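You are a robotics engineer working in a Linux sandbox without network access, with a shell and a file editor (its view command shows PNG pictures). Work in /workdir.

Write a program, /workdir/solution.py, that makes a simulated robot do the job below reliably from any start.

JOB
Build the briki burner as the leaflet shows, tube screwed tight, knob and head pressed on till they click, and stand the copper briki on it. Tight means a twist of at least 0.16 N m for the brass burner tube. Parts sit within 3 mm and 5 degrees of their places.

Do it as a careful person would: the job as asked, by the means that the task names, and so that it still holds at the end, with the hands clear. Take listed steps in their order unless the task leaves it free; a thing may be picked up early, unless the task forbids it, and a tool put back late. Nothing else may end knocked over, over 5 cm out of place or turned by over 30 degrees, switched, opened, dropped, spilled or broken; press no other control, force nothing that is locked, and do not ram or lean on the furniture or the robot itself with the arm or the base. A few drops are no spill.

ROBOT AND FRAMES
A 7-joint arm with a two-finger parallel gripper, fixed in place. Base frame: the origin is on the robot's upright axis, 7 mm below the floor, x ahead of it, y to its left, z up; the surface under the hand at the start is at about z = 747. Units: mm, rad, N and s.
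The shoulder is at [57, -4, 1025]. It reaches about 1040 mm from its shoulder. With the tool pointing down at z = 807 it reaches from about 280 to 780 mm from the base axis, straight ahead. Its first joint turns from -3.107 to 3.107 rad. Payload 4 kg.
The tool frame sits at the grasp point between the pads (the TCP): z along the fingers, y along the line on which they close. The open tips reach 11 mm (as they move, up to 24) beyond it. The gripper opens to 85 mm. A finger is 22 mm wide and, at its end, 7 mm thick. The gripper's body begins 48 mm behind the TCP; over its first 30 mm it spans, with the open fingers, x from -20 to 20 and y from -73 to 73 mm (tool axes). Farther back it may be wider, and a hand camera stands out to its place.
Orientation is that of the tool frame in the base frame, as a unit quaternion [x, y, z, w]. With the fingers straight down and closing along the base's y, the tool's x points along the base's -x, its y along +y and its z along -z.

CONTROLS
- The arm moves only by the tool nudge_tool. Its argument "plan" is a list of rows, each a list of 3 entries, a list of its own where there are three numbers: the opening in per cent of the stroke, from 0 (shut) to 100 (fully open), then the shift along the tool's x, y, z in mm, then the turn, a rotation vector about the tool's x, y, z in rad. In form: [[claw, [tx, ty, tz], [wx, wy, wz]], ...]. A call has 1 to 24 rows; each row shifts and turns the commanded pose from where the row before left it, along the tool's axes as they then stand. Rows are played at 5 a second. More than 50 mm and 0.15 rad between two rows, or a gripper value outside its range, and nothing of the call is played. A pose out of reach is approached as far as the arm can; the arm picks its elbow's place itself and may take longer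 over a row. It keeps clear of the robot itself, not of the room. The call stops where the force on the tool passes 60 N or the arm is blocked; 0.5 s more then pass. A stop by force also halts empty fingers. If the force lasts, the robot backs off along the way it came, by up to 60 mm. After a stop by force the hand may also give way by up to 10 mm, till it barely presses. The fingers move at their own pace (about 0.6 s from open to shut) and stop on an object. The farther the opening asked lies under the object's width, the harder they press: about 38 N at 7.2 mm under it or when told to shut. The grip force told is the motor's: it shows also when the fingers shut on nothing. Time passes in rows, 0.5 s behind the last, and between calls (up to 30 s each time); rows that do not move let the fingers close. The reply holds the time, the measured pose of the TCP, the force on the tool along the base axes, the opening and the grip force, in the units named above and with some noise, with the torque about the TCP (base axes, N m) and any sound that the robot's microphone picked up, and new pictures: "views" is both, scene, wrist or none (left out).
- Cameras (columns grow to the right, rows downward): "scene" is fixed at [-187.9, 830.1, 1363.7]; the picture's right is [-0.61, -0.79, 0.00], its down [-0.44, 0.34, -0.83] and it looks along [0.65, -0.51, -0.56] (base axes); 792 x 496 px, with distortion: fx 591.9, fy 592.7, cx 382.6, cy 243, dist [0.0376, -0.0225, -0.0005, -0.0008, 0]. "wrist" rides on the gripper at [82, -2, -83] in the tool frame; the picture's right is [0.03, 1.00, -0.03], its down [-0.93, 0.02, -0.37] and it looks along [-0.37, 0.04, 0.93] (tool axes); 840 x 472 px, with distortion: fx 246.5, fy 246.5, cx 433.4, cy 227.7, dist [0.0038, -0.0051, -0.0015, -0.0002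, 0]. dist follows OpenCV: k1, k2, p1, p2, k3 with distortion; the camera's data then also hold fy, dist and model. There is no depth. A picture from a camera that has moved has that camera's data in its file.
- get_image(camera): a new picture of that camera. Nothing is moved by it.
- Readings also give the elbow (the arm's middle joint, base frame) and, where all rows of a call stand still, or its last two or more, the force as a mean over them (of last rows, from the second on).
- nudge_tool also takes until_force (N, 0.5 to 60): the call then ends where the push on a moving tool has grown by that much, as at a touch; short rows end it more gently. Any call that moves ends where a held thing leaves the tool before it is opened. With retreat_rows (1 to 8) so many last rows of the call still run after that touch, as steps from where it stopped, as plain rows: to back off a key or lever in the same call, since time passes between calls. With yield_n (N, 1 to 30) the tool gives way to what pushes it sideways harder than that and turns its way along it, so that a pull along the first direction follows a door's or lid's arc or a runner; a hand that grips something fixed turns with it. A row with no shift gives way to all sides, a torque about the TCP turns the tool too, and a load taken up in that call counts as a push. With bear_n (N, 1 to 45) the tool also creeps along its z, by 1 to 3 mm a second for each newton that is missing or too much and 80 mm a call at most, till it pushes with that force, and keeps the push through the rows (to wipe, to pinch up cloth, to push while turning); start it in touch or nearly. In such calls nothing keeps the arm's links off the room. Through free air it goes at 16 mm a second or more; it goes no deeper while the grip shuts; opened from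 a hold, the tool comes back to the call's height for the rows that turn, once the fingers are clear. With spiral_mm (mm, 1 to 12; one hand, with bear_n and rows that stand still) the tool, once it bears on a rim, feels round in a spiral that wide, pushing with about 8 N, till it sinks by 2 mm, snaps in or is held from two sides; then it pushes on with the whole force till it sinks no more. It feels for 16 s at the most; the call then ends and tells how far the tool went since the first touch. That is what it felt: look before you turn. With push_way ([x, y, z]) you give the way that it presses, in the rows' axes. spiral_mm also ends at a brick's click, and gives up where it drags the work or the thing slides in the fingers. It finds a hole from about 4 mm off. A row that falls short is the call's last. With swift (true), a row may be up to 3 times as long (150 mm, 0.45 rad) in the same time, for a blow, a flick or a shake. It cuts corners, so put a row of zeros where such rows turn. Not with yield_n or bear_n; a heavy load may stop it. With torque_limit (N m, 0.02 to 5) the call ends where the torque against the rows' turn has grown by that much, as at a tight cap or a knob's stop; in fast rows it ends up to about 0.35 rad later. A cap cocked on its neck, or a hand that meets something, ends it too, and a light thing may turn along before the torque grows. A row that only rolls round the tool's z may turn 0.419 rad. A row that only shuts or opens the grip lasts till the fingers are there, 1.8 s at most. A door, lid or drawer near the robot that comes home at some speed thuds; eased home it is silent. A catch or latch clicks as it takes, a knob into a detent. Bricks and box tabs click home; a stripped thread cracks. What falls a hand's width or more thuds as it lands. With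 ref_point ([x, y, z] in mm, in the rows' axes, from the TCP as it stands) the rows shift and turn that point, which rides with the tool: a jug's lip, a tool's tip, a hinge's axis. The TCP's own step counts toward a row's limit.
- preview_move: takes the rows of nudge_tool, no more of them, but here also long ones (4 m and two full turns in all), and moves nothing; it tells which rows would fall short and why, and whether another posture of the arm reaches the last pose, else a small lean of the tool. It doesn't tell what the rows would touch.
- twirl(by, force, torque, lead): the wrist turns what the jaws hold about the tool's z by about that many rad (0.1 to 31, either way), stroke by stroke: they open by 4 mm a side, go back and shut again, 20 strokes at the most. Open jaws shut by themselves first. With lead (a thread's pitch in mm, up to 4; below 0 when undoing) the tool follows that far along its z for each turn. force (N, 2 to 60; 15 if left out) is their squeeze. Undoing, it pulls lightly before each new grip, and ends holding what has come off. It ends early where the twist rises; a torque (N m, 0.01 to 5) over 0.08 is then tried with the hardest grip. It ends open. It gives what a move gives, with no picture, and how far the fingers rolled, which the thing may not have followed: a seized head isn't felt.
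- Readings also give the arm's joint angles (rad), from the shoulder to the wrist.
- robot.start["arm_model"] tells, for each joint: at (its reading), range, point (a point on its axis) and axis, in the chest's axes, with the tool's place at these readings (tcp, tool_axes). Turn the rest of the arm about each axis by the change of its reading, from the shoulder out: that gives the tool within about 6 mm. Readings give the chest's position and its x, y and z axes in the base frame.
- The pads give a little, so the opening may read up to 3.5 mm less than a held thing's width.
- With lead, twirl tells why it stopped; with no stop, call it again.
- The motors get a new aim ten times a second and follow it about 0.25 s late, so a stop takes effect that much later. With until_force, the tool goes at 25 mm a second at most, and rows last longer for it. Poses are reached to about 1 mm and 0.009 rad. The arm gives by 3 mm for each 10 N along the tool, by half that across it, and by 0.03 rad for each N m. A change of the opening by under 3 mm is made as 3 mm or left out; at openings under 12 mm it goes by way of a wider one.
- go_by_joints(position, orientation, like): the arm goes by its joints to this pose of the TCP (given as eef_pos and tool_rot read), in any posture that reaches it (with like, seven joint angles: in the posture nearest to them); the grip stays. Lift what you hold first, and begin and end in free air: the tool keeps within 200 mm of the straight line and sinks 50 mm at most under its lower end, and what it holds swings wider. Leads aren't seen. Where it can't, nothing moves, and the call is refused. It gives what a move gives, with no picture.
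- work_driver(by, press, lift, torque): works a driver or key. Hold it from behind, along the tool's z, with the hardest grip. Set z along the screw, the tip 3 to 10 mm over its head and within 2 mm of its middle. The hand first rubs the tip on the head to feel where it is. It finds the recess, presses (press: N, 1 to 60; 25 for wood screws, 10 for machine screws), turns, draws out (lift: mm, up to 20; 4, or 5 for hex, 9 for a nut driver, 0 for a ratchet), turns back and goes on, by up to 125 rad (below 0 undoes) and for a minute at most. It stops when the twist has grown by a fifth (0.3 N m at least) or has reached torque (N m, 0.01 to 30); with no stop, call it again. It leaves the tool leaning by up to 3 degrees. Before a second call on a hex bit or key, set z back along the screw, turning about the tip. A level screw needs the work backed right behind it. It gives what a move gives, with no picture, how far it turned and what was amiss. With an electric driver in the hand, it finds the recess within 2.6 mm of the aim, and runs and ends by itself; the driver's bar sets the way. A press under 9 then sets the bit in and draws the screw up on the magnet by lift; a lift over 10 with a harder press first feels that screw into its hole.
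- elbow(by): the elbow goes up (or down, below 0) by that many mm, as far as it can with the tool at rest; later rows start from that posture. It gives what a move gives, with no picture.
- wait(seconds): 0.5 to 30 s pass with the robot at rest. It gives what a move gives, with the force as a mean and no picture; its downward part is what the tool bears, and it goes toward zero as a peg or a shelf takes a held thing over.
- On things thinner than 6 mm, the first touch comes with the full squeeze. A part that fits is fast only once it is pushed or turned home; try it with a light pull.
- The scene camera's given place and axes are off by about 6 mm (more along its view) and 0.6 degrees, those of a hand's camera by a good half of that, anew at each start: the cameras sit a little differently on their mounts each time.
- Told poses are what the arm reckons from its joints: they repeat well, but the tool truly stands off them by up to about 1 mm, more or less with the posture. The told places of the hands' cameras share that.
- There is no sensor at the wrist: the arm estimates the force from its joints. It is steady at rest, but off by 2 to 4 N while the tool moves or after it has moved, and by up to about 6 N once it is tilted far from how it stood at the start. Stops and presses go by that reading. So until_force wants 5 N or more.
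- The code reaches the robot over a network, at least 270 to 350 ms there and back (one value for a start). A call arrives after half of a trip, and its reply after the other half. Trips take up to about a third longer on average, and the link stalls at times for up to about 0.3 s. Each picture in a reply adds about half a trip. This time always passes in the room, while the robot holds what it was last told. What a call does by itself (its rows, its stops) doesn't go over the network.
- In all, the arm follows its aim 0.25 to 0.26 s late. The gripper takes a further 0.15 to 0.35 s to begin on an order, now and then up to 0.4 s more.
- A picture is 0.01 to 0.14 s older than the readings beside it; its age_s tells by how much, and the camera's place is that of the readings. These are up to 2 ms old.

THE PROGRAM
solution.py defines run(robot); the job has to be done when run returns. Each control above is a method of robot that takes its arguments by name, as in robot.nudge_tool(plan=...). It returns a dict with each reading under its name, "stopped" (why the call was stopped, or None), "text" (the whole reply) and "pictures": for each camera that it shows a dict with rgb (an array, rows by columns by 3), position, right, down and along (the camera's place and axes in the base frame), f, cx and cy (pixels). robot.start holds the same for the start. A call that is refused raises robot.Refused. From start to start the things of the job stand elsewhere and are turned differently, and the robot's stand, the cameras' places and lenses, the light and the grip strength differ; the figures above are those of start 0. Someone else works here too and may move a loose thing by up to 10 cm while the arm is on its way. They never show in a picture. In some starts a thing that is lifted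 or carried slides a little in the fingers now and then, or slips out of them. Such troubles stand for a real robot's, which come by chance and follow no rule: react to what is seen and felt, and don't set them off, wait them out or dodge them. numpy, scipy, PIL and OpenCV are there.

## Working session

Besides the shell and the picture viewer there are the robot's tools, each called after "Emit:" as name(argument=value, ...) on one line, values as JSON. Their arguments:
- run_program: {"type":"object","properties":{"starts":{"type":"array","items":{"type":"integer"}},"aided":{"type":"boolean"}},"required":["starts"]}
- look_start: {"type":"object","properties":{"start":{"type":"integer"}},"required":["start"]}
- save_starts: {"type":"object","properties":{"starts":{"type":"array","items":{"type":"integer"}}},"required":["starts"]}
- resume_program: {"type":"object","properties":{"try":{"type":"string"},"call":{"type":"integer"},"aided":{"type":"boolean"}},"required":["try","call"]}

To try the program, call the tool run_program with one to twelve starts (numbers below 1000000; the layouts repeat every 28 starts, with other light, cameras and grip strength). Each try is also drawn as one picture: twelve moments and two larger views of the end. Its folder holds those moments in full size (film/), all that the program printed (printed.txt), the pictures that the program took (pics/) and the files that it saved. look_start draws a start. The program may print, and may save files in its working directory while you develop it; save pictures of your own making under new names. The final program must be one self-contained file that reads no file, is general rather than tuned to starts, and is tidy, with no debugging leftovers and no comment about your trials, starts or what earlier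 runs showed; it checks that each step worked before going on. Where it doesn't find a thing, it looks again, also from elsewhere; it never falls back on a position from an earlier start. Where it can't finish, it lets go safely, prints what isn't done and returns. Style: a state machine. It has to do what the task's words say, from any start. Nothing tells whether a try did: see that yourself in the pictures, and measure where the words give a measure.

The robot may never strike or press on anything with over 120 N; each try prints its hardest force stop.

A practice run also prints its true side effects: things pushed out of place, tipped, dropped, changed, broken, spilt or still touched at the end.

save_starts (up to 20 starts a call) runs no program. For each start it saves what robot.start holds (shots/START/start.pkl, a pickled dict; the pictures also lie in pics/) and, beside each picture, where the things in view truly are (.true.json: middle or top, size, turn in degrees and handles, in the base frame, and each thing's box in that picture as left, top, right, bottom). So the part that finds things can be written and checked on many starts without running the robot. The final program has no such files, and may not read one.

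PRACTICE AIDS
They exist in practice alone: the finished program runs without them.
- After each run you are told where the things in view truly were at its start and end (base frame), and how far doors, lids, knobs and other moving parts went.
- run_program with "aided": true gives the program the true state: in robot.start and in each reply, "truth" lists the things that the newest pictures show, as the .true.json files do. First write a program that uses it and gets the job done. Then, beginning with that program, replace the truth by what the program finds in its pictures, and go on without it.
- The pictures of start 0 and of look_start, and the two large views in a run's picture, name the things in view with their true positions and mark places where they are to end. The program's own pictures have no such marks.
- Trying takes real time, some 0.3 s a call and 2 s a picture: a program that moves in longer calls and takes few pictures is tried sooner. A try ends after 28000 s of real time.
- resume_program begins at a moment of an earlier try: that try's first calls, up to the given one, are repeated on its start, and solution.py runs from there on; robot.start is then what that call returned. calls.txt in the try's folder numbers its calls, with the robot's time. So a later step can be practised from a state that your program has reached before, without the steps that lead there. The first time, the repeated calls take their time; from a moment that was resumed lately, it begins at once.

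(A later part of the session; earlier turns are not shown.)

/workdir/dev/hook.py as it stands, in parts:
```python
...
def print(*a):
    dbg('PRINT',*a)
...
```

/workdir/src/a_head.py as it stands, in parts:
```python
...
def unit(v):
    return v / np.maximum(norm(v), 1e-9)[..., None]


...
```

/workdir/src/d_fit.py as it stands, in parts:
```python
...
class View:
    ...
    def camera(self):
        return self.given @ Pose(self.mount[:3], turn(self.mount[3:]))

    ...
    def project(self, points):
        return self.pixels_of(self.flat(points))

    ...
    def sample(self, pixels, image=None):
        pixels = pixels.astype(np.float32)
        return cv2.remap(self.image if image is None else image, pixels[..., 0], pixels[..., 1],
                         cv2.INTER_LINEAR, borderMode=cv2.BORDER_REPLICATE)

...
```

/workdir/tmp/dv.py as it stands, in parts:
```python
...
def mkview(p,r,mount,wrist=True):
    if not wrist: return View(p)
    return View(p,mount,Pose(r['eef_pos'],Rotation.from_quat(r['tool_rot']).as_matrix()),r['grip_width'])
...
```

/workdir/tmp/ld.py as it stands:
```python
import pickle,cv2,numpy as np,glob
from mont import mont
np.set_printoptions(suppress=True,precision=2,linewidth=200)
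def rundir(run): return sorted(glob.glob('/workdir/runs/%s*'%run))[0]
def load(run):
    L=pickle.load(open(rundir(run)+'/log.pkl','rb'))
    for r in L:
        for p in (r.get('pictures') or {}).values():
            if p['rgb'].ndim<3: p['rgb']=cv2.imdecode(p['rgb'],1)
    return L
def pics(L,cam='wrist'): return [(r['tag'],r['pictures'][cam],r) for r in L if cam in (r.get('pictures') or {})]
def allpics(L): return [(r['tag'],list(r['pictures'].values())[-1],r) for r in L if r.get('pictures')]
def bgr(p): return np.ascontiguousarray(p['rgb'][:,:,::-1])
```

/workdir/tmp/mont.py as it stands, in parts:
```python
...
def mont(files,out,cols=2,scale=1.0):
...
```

```bash
cd /workdir/tmp; python3 -c "
from dv import *
m=np.array([-1.59,.37,4.15,.00446,-.00104,.00306]);s=.91
V=[mkview(p,r,m) for t,p,r in pics(load('016'))][-2:]
V=[[mkview(p,r,m) for t,p,r in pics(load('015')) if 'inhand<pick' in t][2]]+V
ims=[]
for v,c in zip(V,([578.8,355.2,740.26+65*s],[579.2,354.8,740.26+65*s],[536.7,74.3,740.26+10*s])):
    c=np.array(c);d=unit((c-v.camera.p)*[1,1,0]);u=np.cross(d,Z);print(v.camera.p-c)
    g=np.linspace(-30,30,540)*s;pts=c+g[None,:,None]*u-g[:,None,None]*Z
    im=(255*(v.sample(v.project(pts))/255)**.6)[:,:,::-1].astype(np.uint8).copy()
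    for k in range(-30,31,5): cv2.line(im,(0,270+9*k),(40,270+9*k),(0,255,255));cv2.putText(im,'%d'%round((c[2]-740.26)/s-k),(42,274+9*k),0,.4,(0,255,255));cv2.line(im,(270+9*k,0),(270+9*k,15),(0,255,255))
    ims.append(im)
mont(ims,'a.jpg',3)"
```

```text
[-195.95 -153.92   -5.11]
[-192.43 -160.24   -7.91]
[-118.89   27.44   41.34]
```

View /workdir/tmp/a.jpg

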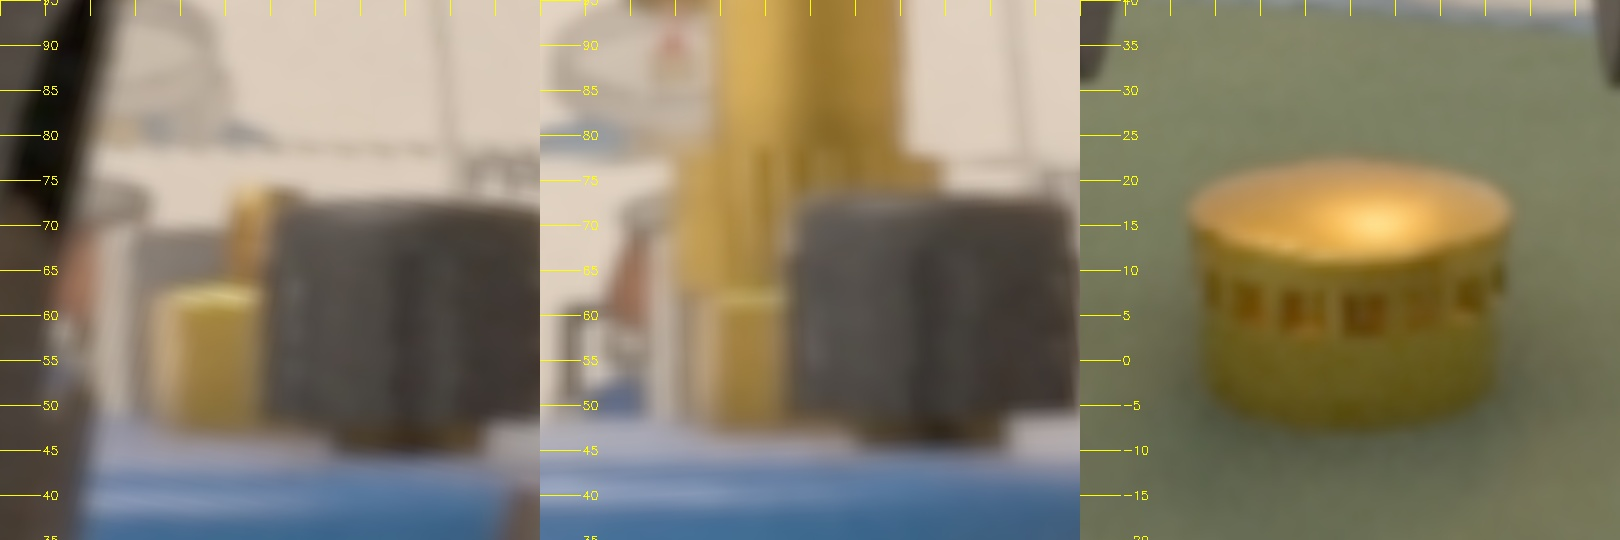

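View /workdir/runs/015_start30/film.png

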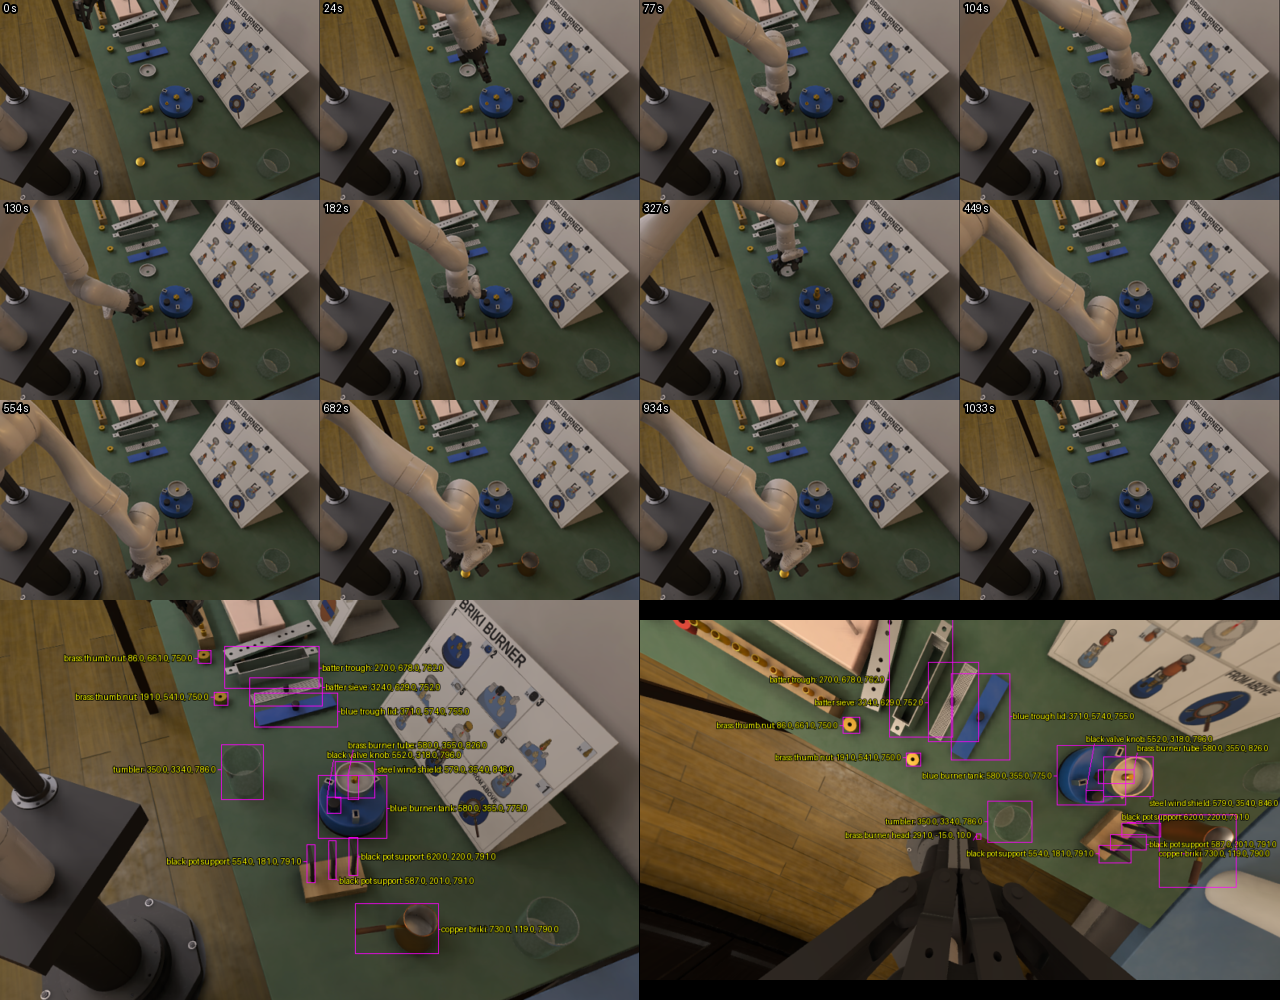

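```bash
cd /workdir && ls src dev tmp && wc -l src/* && cat build.sh
```

```text
dev:
base.py
e1.py
e2.py
e3.py
e4.py
e5.py
hook.py
vis0.py
x.py

src:
a_head.py
b_arm.py
c_shapes.py
d_fit.py
e_find.py
f_bench.py
g_grasp.py
h_hand.py
i_job.py

tmp:
a.jpg
b.jpg
cal26.pkl
cal8.pkl
dv.py
g1.py
g2.py
g3.py
g4.py
lay.py
ld.py
leaf.jpg
m0.jpg
m1.jpg
m2.jpg
m3.jpg
m4.jpg
mont.py
o.sh
t1.py
t2.py
t3.py
t4.py
t5.py
t6.py
t7.py
  108 src/a_head.py
  174 src/b_arm.py
  161 src/c_shapes.py
  235 src/d_fit.py
  203 src/e_find.py
  141 src/f_bench.py
   54 src/g_grasp.py
  137 src/h_hand.py
  303 src/i_job.py
 1516 total
#!/bin/sh
# ./build.sh            final;  ./build.sh dev [extra.py]   with hook
cd /workdir
if [ "$1" = dev ]; then shift; cat src/*.py "$@" dev/hook.py > solution.py
else cat src/*.py | grep -v '^ *dbg(' > solution.py; fi
python3 -m py_compile solution.py && wc -l solution.py
```

```bash
cd /workdir && cat src/a_head.py src/b_arm.py src/c_shapes.py
```

```text
"""Builds the briki burner and stands the briki on it.

A state machine takes the leaflet's steps in order: knob, tube, wind shield, head,
three pot supports, briki. Each part is found by its colour, measured by fitting its
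outline to pictures from the hand camera, and seated by feel.

Lengths are in mm. The parts' dimensions are those that go with a tank 150 mm wide;
the scale of the set at hand is measured.
"""
import functools
import itertools
import re

import cv2
import numpy as np
from scipy import ndimage
from scipy.optimize import least_squares
from scipy.spatial import ConvexHull, cKDTree
from scipy.spatial.transform import Rotation

X, Y, Z = np.eye(3)
TAU = 2 * np.pi


class Setback(Exception):
    """A step did not work out and has to be taken up again."""


# ---------------------------------------------------------------- geometry

def norm(v):
    return np.linalg.norm(v, axis=-1)


def unit(v):
    return v / np.maximum(norm(v), 1e-9)[..., None]


def wrap(angle):
    return (angle + np.pi) % TAU - np.pi


def heading(angle):
    return np.array([np.cos(angle), np.sin(angle), 0.0])


def bearing(v):
    return np.arctan2(v[1], v[0])


def turn(vector):
    return Rotation.from_rotvec(vector).as_matrix()


def turn_of(matrix):
    return Rotation.from_matrix(matrix).as_rotvec()


def about_y(angle):
    c, s = np.cos(angle), np.sin(angle)
    return np.array([[c, 0, s], [0, 1, 0], [-s, 0, c]])


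def about_z(angle):
    c, s = np.cos(angle), np.sin(angle)
    return np.array([[c, -s, 0], [s, c, 0], [0, 0, 1]])


def fingers_down(yaw):
    """The tool's axes with the fingers down and the camera standing out towards yaw."""
    return about_z(yaw) @ np.diag([1.0, -1.0, -1.0])


class Pose:
    """A place p and axes R (as columns)."""

    def __init__(self, p=(0, 0, 0), R=None):
        self.p = np.array(p, float)
        self.R = np.eye(3) if R is None else R

    def __call__(self, points):
        return np.asarray(points) @ self.R.T + self.p

    def __matmul__(self, other):
        return Pose(self(other.p), self.R @ other.R)

    def __add__(self, shift):
        return Pose(self.p + shift, self.R)

    def inverse(self):
        return Pose(-self.p @ self.R, self.R.T)

    def turned(self, R, pivot):
        return Pose(pivot + R @ (self.p - pivot), R @ self.R)

    @property
    def axis(self):
        return self.R[:, 2]

    @property
    def yaw(self):
        return bearing(self.R[:, 0])

    @property
    def tilt(self):
        return np.arccos(np.clip(self.R[2, 2], -1, 1))


# ---------------------------------------------------------------- the arm

STROKE = 85.0
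CAMERA_IN_TOOL = np.array([80.0, 0.0, -82.0])


def tip_reach(opening):
    """How far the finger tips stand beyond the TCP at this opening."""
    return np.sqrt(57.15 ** 2 - (opening / 2 - 5.4) ** 2) - 32.85


class Kinematics:
    """Shoulder, elbow and wrist of the arm, with the link lengths of its model."""

    SIDE_STEPS = (-11.8, 12.9)

    def __init__(self, start):
        model = start["arm_model"]
        point = np.array(model["point"])
        axis = np.array(model["axis"])
        self.shoulder = np.array(start["chest position"]) + [*point[0, :2], point[1, 2]]
        self.upper = abs((point[3] - point[1]) @ axis[2])
        self.fore = abs((point[5] - point[3]) @ axis[4])
        self.hand = norm(model["tcp"] - point[5])
        self.low, self.high = np.array(model["range"]).T

    def chain(self, q):
        """The elbow, the wrist and the tool's pose at these joint angles."""
        R = about_z(q[0]) @ about_y(q[1])
        elbow = self.shoulder + R @ [0, self.SIDE_STEPS[0], self.upper]
        R = R @ about_z(-q[2]) @ about_y(q[3])
        wrist = elbow + R @ [0, self.SIDE_STEPS[1], self.fore]
        R = R @ about_z(-q[4]) @ about_y(q[5]) @ about_z(np.pi - q[6])
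        return elbow, wrist, Pose(wrist + self.hand * R[:, 2], R)

    def postures(self, pose):
        """The joint angles for a pose with the elbow up, for both ways of bending the wrist."""
        w = pose.p - self.hand * pose.axis - self.shoulder
        bend = np.clip((w @ w - self.upper ** 2 - self.fore ** 2) / (2 * self.upper * self.fore), -1, 1)
        q1, q4 = bearing(w), np.arccos(bend)
        q2 = np.arccos(w[2] / norm(w)) - np.arctan2(self.fore * np.sin(q4), self.upper + self.fore * bend)
        m = (about_z(q1) @ about_y(q2 + q4)).T @ pose.R
        q5, q6, q7 = -np.arctan2(m[1, 2], m[0, 2]), np.arccos(np.clip(m[2, 2], -1, 1)), np.arctan2(m[2, 1], m[2, 0])
        return np.array([[q1, q2, 0, q4, q5, q6, q7], [q1, q2, 0, q4, wrap(q5 + np.pi), -q6, wrap(q7 + np.pi)]])

    def leeway(self, q):
        """How far joint angles stay from their ends and from awkward postures; below 0 they won't do."""
        return min((q - self.low).min() - 0.1, (self.high - q).min() - 0.1,
                   q[3] - 0.22, 2.3 - abs(q[4]), abs(q[5]) - 0.2)

    def solve(self, pose):
        return max(self.postures(pose), key=self.leeway)

    def slack(self, pose):
        return self.leeway(self.solve(pose))

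    def legs(self, first, last):
        """Postures on the way between two others, so close that the tool runs nearly straight between them."""
        for count in range(1, 6):
            way = np.linspace(first, last, 2 * count + 1)
            places = np.array([self.chain(q)[2].p for q in way])
            bulge = places[1::2] - (places[:-1:2] + places[2::2]) / 2
            if norm(bulge).max() < 130 and bulge[:, 2].min() > -35:
                break
        return way[2::2]

    def outward(self, point):
        return bearing(point - self.shoulder)

    def raised(self, pose, rise):
        """The pose so much higher, drawn in towards the robot as far as its reach demands."""
        pose = pose + rise * Z
        wrist = pose.p - self.hand * pose.axis - self.shoulder
        reach = np.sqrt(max((0.992 * (self.upper + self.fore)) ** 2 - wrist[2] ** 2, 0))
        return pose + min(0, reach - norm(wrist[:2])) * heading(bearing(wrist))


class Arm:
    """Moves the tool and keeps the newest readings."""

    def __init__(self, robot):
        self.robot = robot
        self.kinematics = Kinematics(robot.start)
        self.reply = robot.start
        self.opening = min(STROKE, self.width)
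        self.aim = self.pose
        self.heard = []

    @property
    def pose(self):
        return Pose(self.reply["eef_pos"], Rotation.from_quat(self.reply["tool_rot"]).as_matrix())

    @property
    def joints(self):
        return np.array(self.reply["joint angles"])

    @property
    def width(self):
        return self.reply["grip_width"]

    @property
    def force(self):
        return np.array(self.reply.get("mean force", self.reply["force"]))

    def call(self, control, **arguments):
        try:
            self.reply = getattr(self.robot, control)(**arguments)
        except self.robot.Refused as refusal:
            raise Setback(f"{control} was refused: {refusal}") from None
        self.aim = self.pose
        self.heard += re.findall(r"\w+", str(self.reply.get("heard", "")))
        return self.reply

    def row(self, shift=(0, 0, 0), twist=(0, 0, 0)):
        return [100 * self.opening / STROKE, [float(v) for v in shift], [float(v) for v in twist]]

    def play(self, rows, **options):
        """Plays rows; tells whether they were stopped."""
        for first in range(0, len(rows), 24):
            if self.call("nudge_tool", plan=rows[first:first + 24], **options)["stopped"]:
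                return True
        return False

    def has_reached(self, goal):
        """Whether the tool is as near the goal as the arm's steps allow; if so, the goal is what it aims at."""
        reached = norm(self.pose.p - goal.p) < 1.6 and norm(turn_of(goal.R.T @ self.pose.R)) < 0.015
        if reached:
            self.aim = goal
        return reached

    def go(self, goal, step, **options):
        """Goes straight for the goal in rows no more than step long; tells whether it was stopped."""
        here = self.aim
        shift, twist = goal.p - here.p, turn_of(here.R.T @ goal.R)
        count = int(max(norm(shift) / step, norm(twist) / 0.12)) + 1
        return self.play([self.row(shift @ here.R @ turn(twist * i / count) / count, twist / count)
                          for i in range(count)], **options)

    def move(self, goal, step=25.0):
        """Goes straight to the goal through free air."""
        for _ in range(3):
            if self.go(goal, step):
                raise Setback("the hand was stopped on its way")
            if self.has_reached(goal):
                return
        if norm(self.pose.p - goal.p) > 10:
            raise Setback("the hand did not get where it was sent")

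    def feel(self, goal, force=7.0):
        """Goes slowly to the goal; tells whether it touched something on the way."""
        stopped = self.go(goal, 3.0, until_force=force)
        self.has_reached(goal)
        return stopped

    def bear(self, force, **options):
        """Presses straight down with so many newtons."""
        self.play([self.row()] * 8, bear_n=force, push_way=(-Z @ self.pose.R).tolist(), **options)

    def swing(self, goal, posture):
        """Goes to the goal by the joints."""
        reply = self.call("go_by_joints", position=goal.p.tolist(),
                          orientation=Rotation.from_matrix(goal.R).as_quat().tolist(),
                          like=posture.tolist())
        if reply["stopped"]:
            raise Setback("the arm was stopped on its way")
        self.has_reached(goal)

    def grip(self, opening):
        aim = self.aim
        self.opening = float(np.clip(opening, 0, STROKE))
        self.play([self.row()] * 2)
        self.has_reached(aim)


# ---------------------------------------------------------------- shapes

def ring(radius, z, count=40):
    angle = np.arange(count) * TAU / count
    return np.c_[radius * np.cos(angle), radius * np.sin(angle), np.full(count, float(z))]


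def lathed(*profile):
    """A convex solid of revolution from (radius, height) pairs."""
    return np.vstack([ring(radius, z) for radius, z in profile])


def oblong(length, width, z):
    return np.array([[-1, -1, 0], [1, -1, 0], [1, 1, 0], [-1, 1, 0]]) * [length / 2, width / 2, 0] + z * Z


def box(xs, ys, zs):
    return np.array(list(itertools.product(xs, ys, zs)), float)


def plate(outline, thickness):
    return np.array([(x, side * thickness / 2, z) for x, z in outline for side in (-1, 1)])


def rod(start, end, radius):
    """A round bar between two (x, z) points."""
    slope = about_y(np.arctan2(end[0] - start[0], end[1] - start[1]))
    return np.vstack([ring(radius, 0, 16) @ slope.T + [x, 0, z] for x, z in (start, end)])


def spread_out(points, count):
    """So many of the points, as far from each other as may be."""
    chosen, gap = [], norm(points - points.mean(0))
    for _ in range(count):
        chosen.append(points[gap.argmax()])
        gap = np.minimum(gap, norm(points - chosen[-1]))
    return np.array(chosen)


def skin_of(solids, spacing):
    """Points about so far apart on the surface of solids."""
    points = []
    for solid in solids:
        for a, b, c in solid[ConvexHull(solid).simplices]:
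            u, v = np.meshgrid(*(np.linspace(0, 1, int(2 * norm(end - a) / spacing) + 2) for end in (b, c)))
            points.append(a + np.outer(u[u + v <= 1], b - a) + np.outer(v[u + v <= 1], c - a))
    points = np.vstack([*solids, *points])
    return points[np.unique(np.rint(points / spacing), axis=0, return_index=True)[1]]


class Shape:
    """What a thing looks like, in its own frame (z up from its foot).

    solids: convex pieces, whose joint outline is looked for, from the height floor upward.
    paint: the name of its colour.
    marks: loops on faces that look up, each with +1 if it is brighter outside, -1 if inside, else 0.
    """

    def __init__(self, solids, paint, marks=(), floor=-1.0):
        self.solids, self.paint, self.marks, self.floor = solids, paint, marks, floor

    def scaled(self, scale):
        return Shape([scale * solid for solid in self.solids], self.paint,
                     [(scale * loop, sign) for loop, sign in self.marks], scale * self.floor)

    def above(self, floor):
        return Shape(self.solids, self.paint, self.marks, floor)

    def at(self, pose):
        return [pose(solid) for solid in self.solids]

    def faces(self):
        return [np.unique(ConvexHull(solid).equations.round(4), axis=0) for solid in self.solids]

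    def distance(self, points):
        """About how far points lie outside; below 0 they are inside."""
        return np.min([(points @ face[:, :3].T + face[:, 3]).max(-1) for face in self.faces], 0)

    def skin(self):
        return skin_of(self.solids, 3)

    def probes(self):
        """Points spread just under the surface."""
        corners = np.vstack(self.solids)
        points = np.random.default_rng(0).uniform(corners.min(0), corners.max(0), (6000, 3))
        depth = -self.distance(points)
        return spread_out(points[(depth > 1) & (depth < 5) & (points[:, 2] > self.floor - 4)], 48)


# The tank's x axis points at its valve stem, a support's away from its arm, the briki's along its handle.
TANK_RADIUS, TANK_TOP = 75.0, 46.5
STEM, STEM_TOP = np.array([50.5, 0.0, 50.3]), 63.2
BOSS_TOP, STUD_TOP = 61.0, 75.0
SOCKET_TOP = 72.2
SOCKETS = [Pose(57.9 * heading(angle), about_z(angle)) for angle in np.radians([60, 180, -60])]
TUBE_SHOULDER, TUBE_LENGTH = 45.5, 60.0
SUPPORT_LENGTH, SUPPORT_THICKNESS = 96.0, 6.3
BLOCK_TOP, SLOT_FLOOR, SLOT_PITCH, SLOT_LEAN = 27.7, 7.6, 42.2, -0.05
BRIKI_RIM, BRIKI_HEIGHT = 31.3, 78.0

SHAPES = {
    "tank": Shape([lathed((75, 6), (75, 42), (74.2, 45), (71.5, TANK_TOP))]
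                  + [socket(box((-10, 10), (-6.8, 6.8), (TANK_TOP, SOCKET_TOP))) for socket in SOCKETS]
                  + [lathed((13, TANK_TOP), (13, BOSS_TOP), (5, STUD_TOP))], "blue", floor=20),
    "sockets": Shape([], "blue", [(socket(oblong(13.5, 7.15, SOCKET_TOP)), 1) for socket in SOCKETS]
                     + [(socket(oblong(19.9, 13.6, SOCKET_TOP)), -1) for socket in SOCKETS]),
    "knob": Shape([lathed((13.5, 0), (13.5, 16), (12.8, 18.6), (11.5, 20))], "black"),
    "tube": Shape([lathed((14.8, 0), (14.8, 16)), lathed((10.6, 16), (10.6, TUBE_SHOULDER)),
                   lathed((6.3, TUBE_SHOULDER), (6.3, 58.5), (5.2, TUBE_LENGTH))], "brass"),
    "shield": Shape([lathed((40.3, 0), (40.3, 16.8))], "steel",
                    [(ring(40.3, 16.8), 0), (ring(7.35, 2.8), 0)], floor=16),
    "head": Shape([lathed((17, 0), (17, 14)), lathed((17.9, 14), (17.9, 17), (12, 19), (1, 20))], "brass",
                  [(ring(17.8, 17.1), 0)], floor=15),
    "support": Shape([plate([(-6.35, 0), (6.35, 0), (6.35, 92), (2.3, 96), (-6.35, 96)], SUPPORT_THICKNESS),
                      plate([(-6.35, 84.5), (-6.35, 96), (-35.85, 96), (-35.85, 89.7)], SUPPORT_THICKNESS)], "black"),
    "block": Shape([box((-36.85, 36.85), (-63.3, 63.3), (0, BLOCK_TOP))], "wood",
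                   [(oblong(73.7, 126.6, BLOCK_TOP), 0)], floor=24),
    "briki": Shape([lathed((35, 0), (38.5, 5), (39, 14), (36.5, 32), (28.5, 60)),
                    lathed((28.5, 60), (BRIKI_RIM, BRIKI_HEIGHT - 1), (BRIKI_RIM, BRIKI_HEIGHT)),
                    rod((29, 61), (46, 73), 2.7), rod((46, 73), (71, 84), 2.7), rod((71, 84), (125, 104), 6)],
                   "copper", [(ring(BRIKI_RIM - 0.6, BRIKI_HEIGHT), 0)]),
}

# The ways in which things can rest on the table, the usual one first.
UPRIGHT = Pose()
RESTS = {
    "tank": [UPRIGHT],
    "block": [UPRIGHT],
    "knob": [UPRIGHT],
    "tube": [Pose(17.1 * Z, about_y(np.radians(98.3))), UPRIGHT],
    "shield": [UPRIGHT],
    "head": [UPRIGHT],
    "briki": [UPRIGHT],
}


def finger_solids(opening):
    """The fingers, their links and the palm in the tool frame."""
    tip, half = tip_reach(opening), opening / 2
    knuckle = box((-20, 20), (half + 3, half + 25), [tip - 44])
    finger = [box((-11, 11), (half, half + 7.5), (tip - 38, tip)),
              np.vstack([box((-8, 8), (half + 5, half + 11), [tip - 3]),
                         box((-11, 11), (half + 1, half + 16), [tip - 44])]),
              np.vstack([knuckle, box((-14, 14), (half + 20, half + 36), [tip - 62]),
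                         box((-20, 20), (8, 66), [-85])])]
    return finger + [solid * [1, -1, 1] for solid in finger] + [box((-21, 21), (-30, 30), (-85, -47))]


@functools.cache
def hand_balls(opening):
    """The hand as balls (x, y, z, radius) in the tool frame: fingers, links, body, cameras and wrist."""
    solids = finger_solids(opening)
    fingers, links = skin_of(solids[0:2] + solids[3:5], 5), skin_of([solids[2], *solids[5:]], 12)
    return np.vstack([np.c_[fingers, np.zeros(len(fingers))], np.c_[links, np.full(len(links), 2)],
                      [(0, 0, -z, 46) for z in range(125, 320, 30)], [(-35, 0, -120, 32), (55, 0, -115, 26)],
                      [(85, y, -95, 30) for y in (-10, 10)], [(70, y, -160, 27) for y in (-30, 0, 30)]])
```

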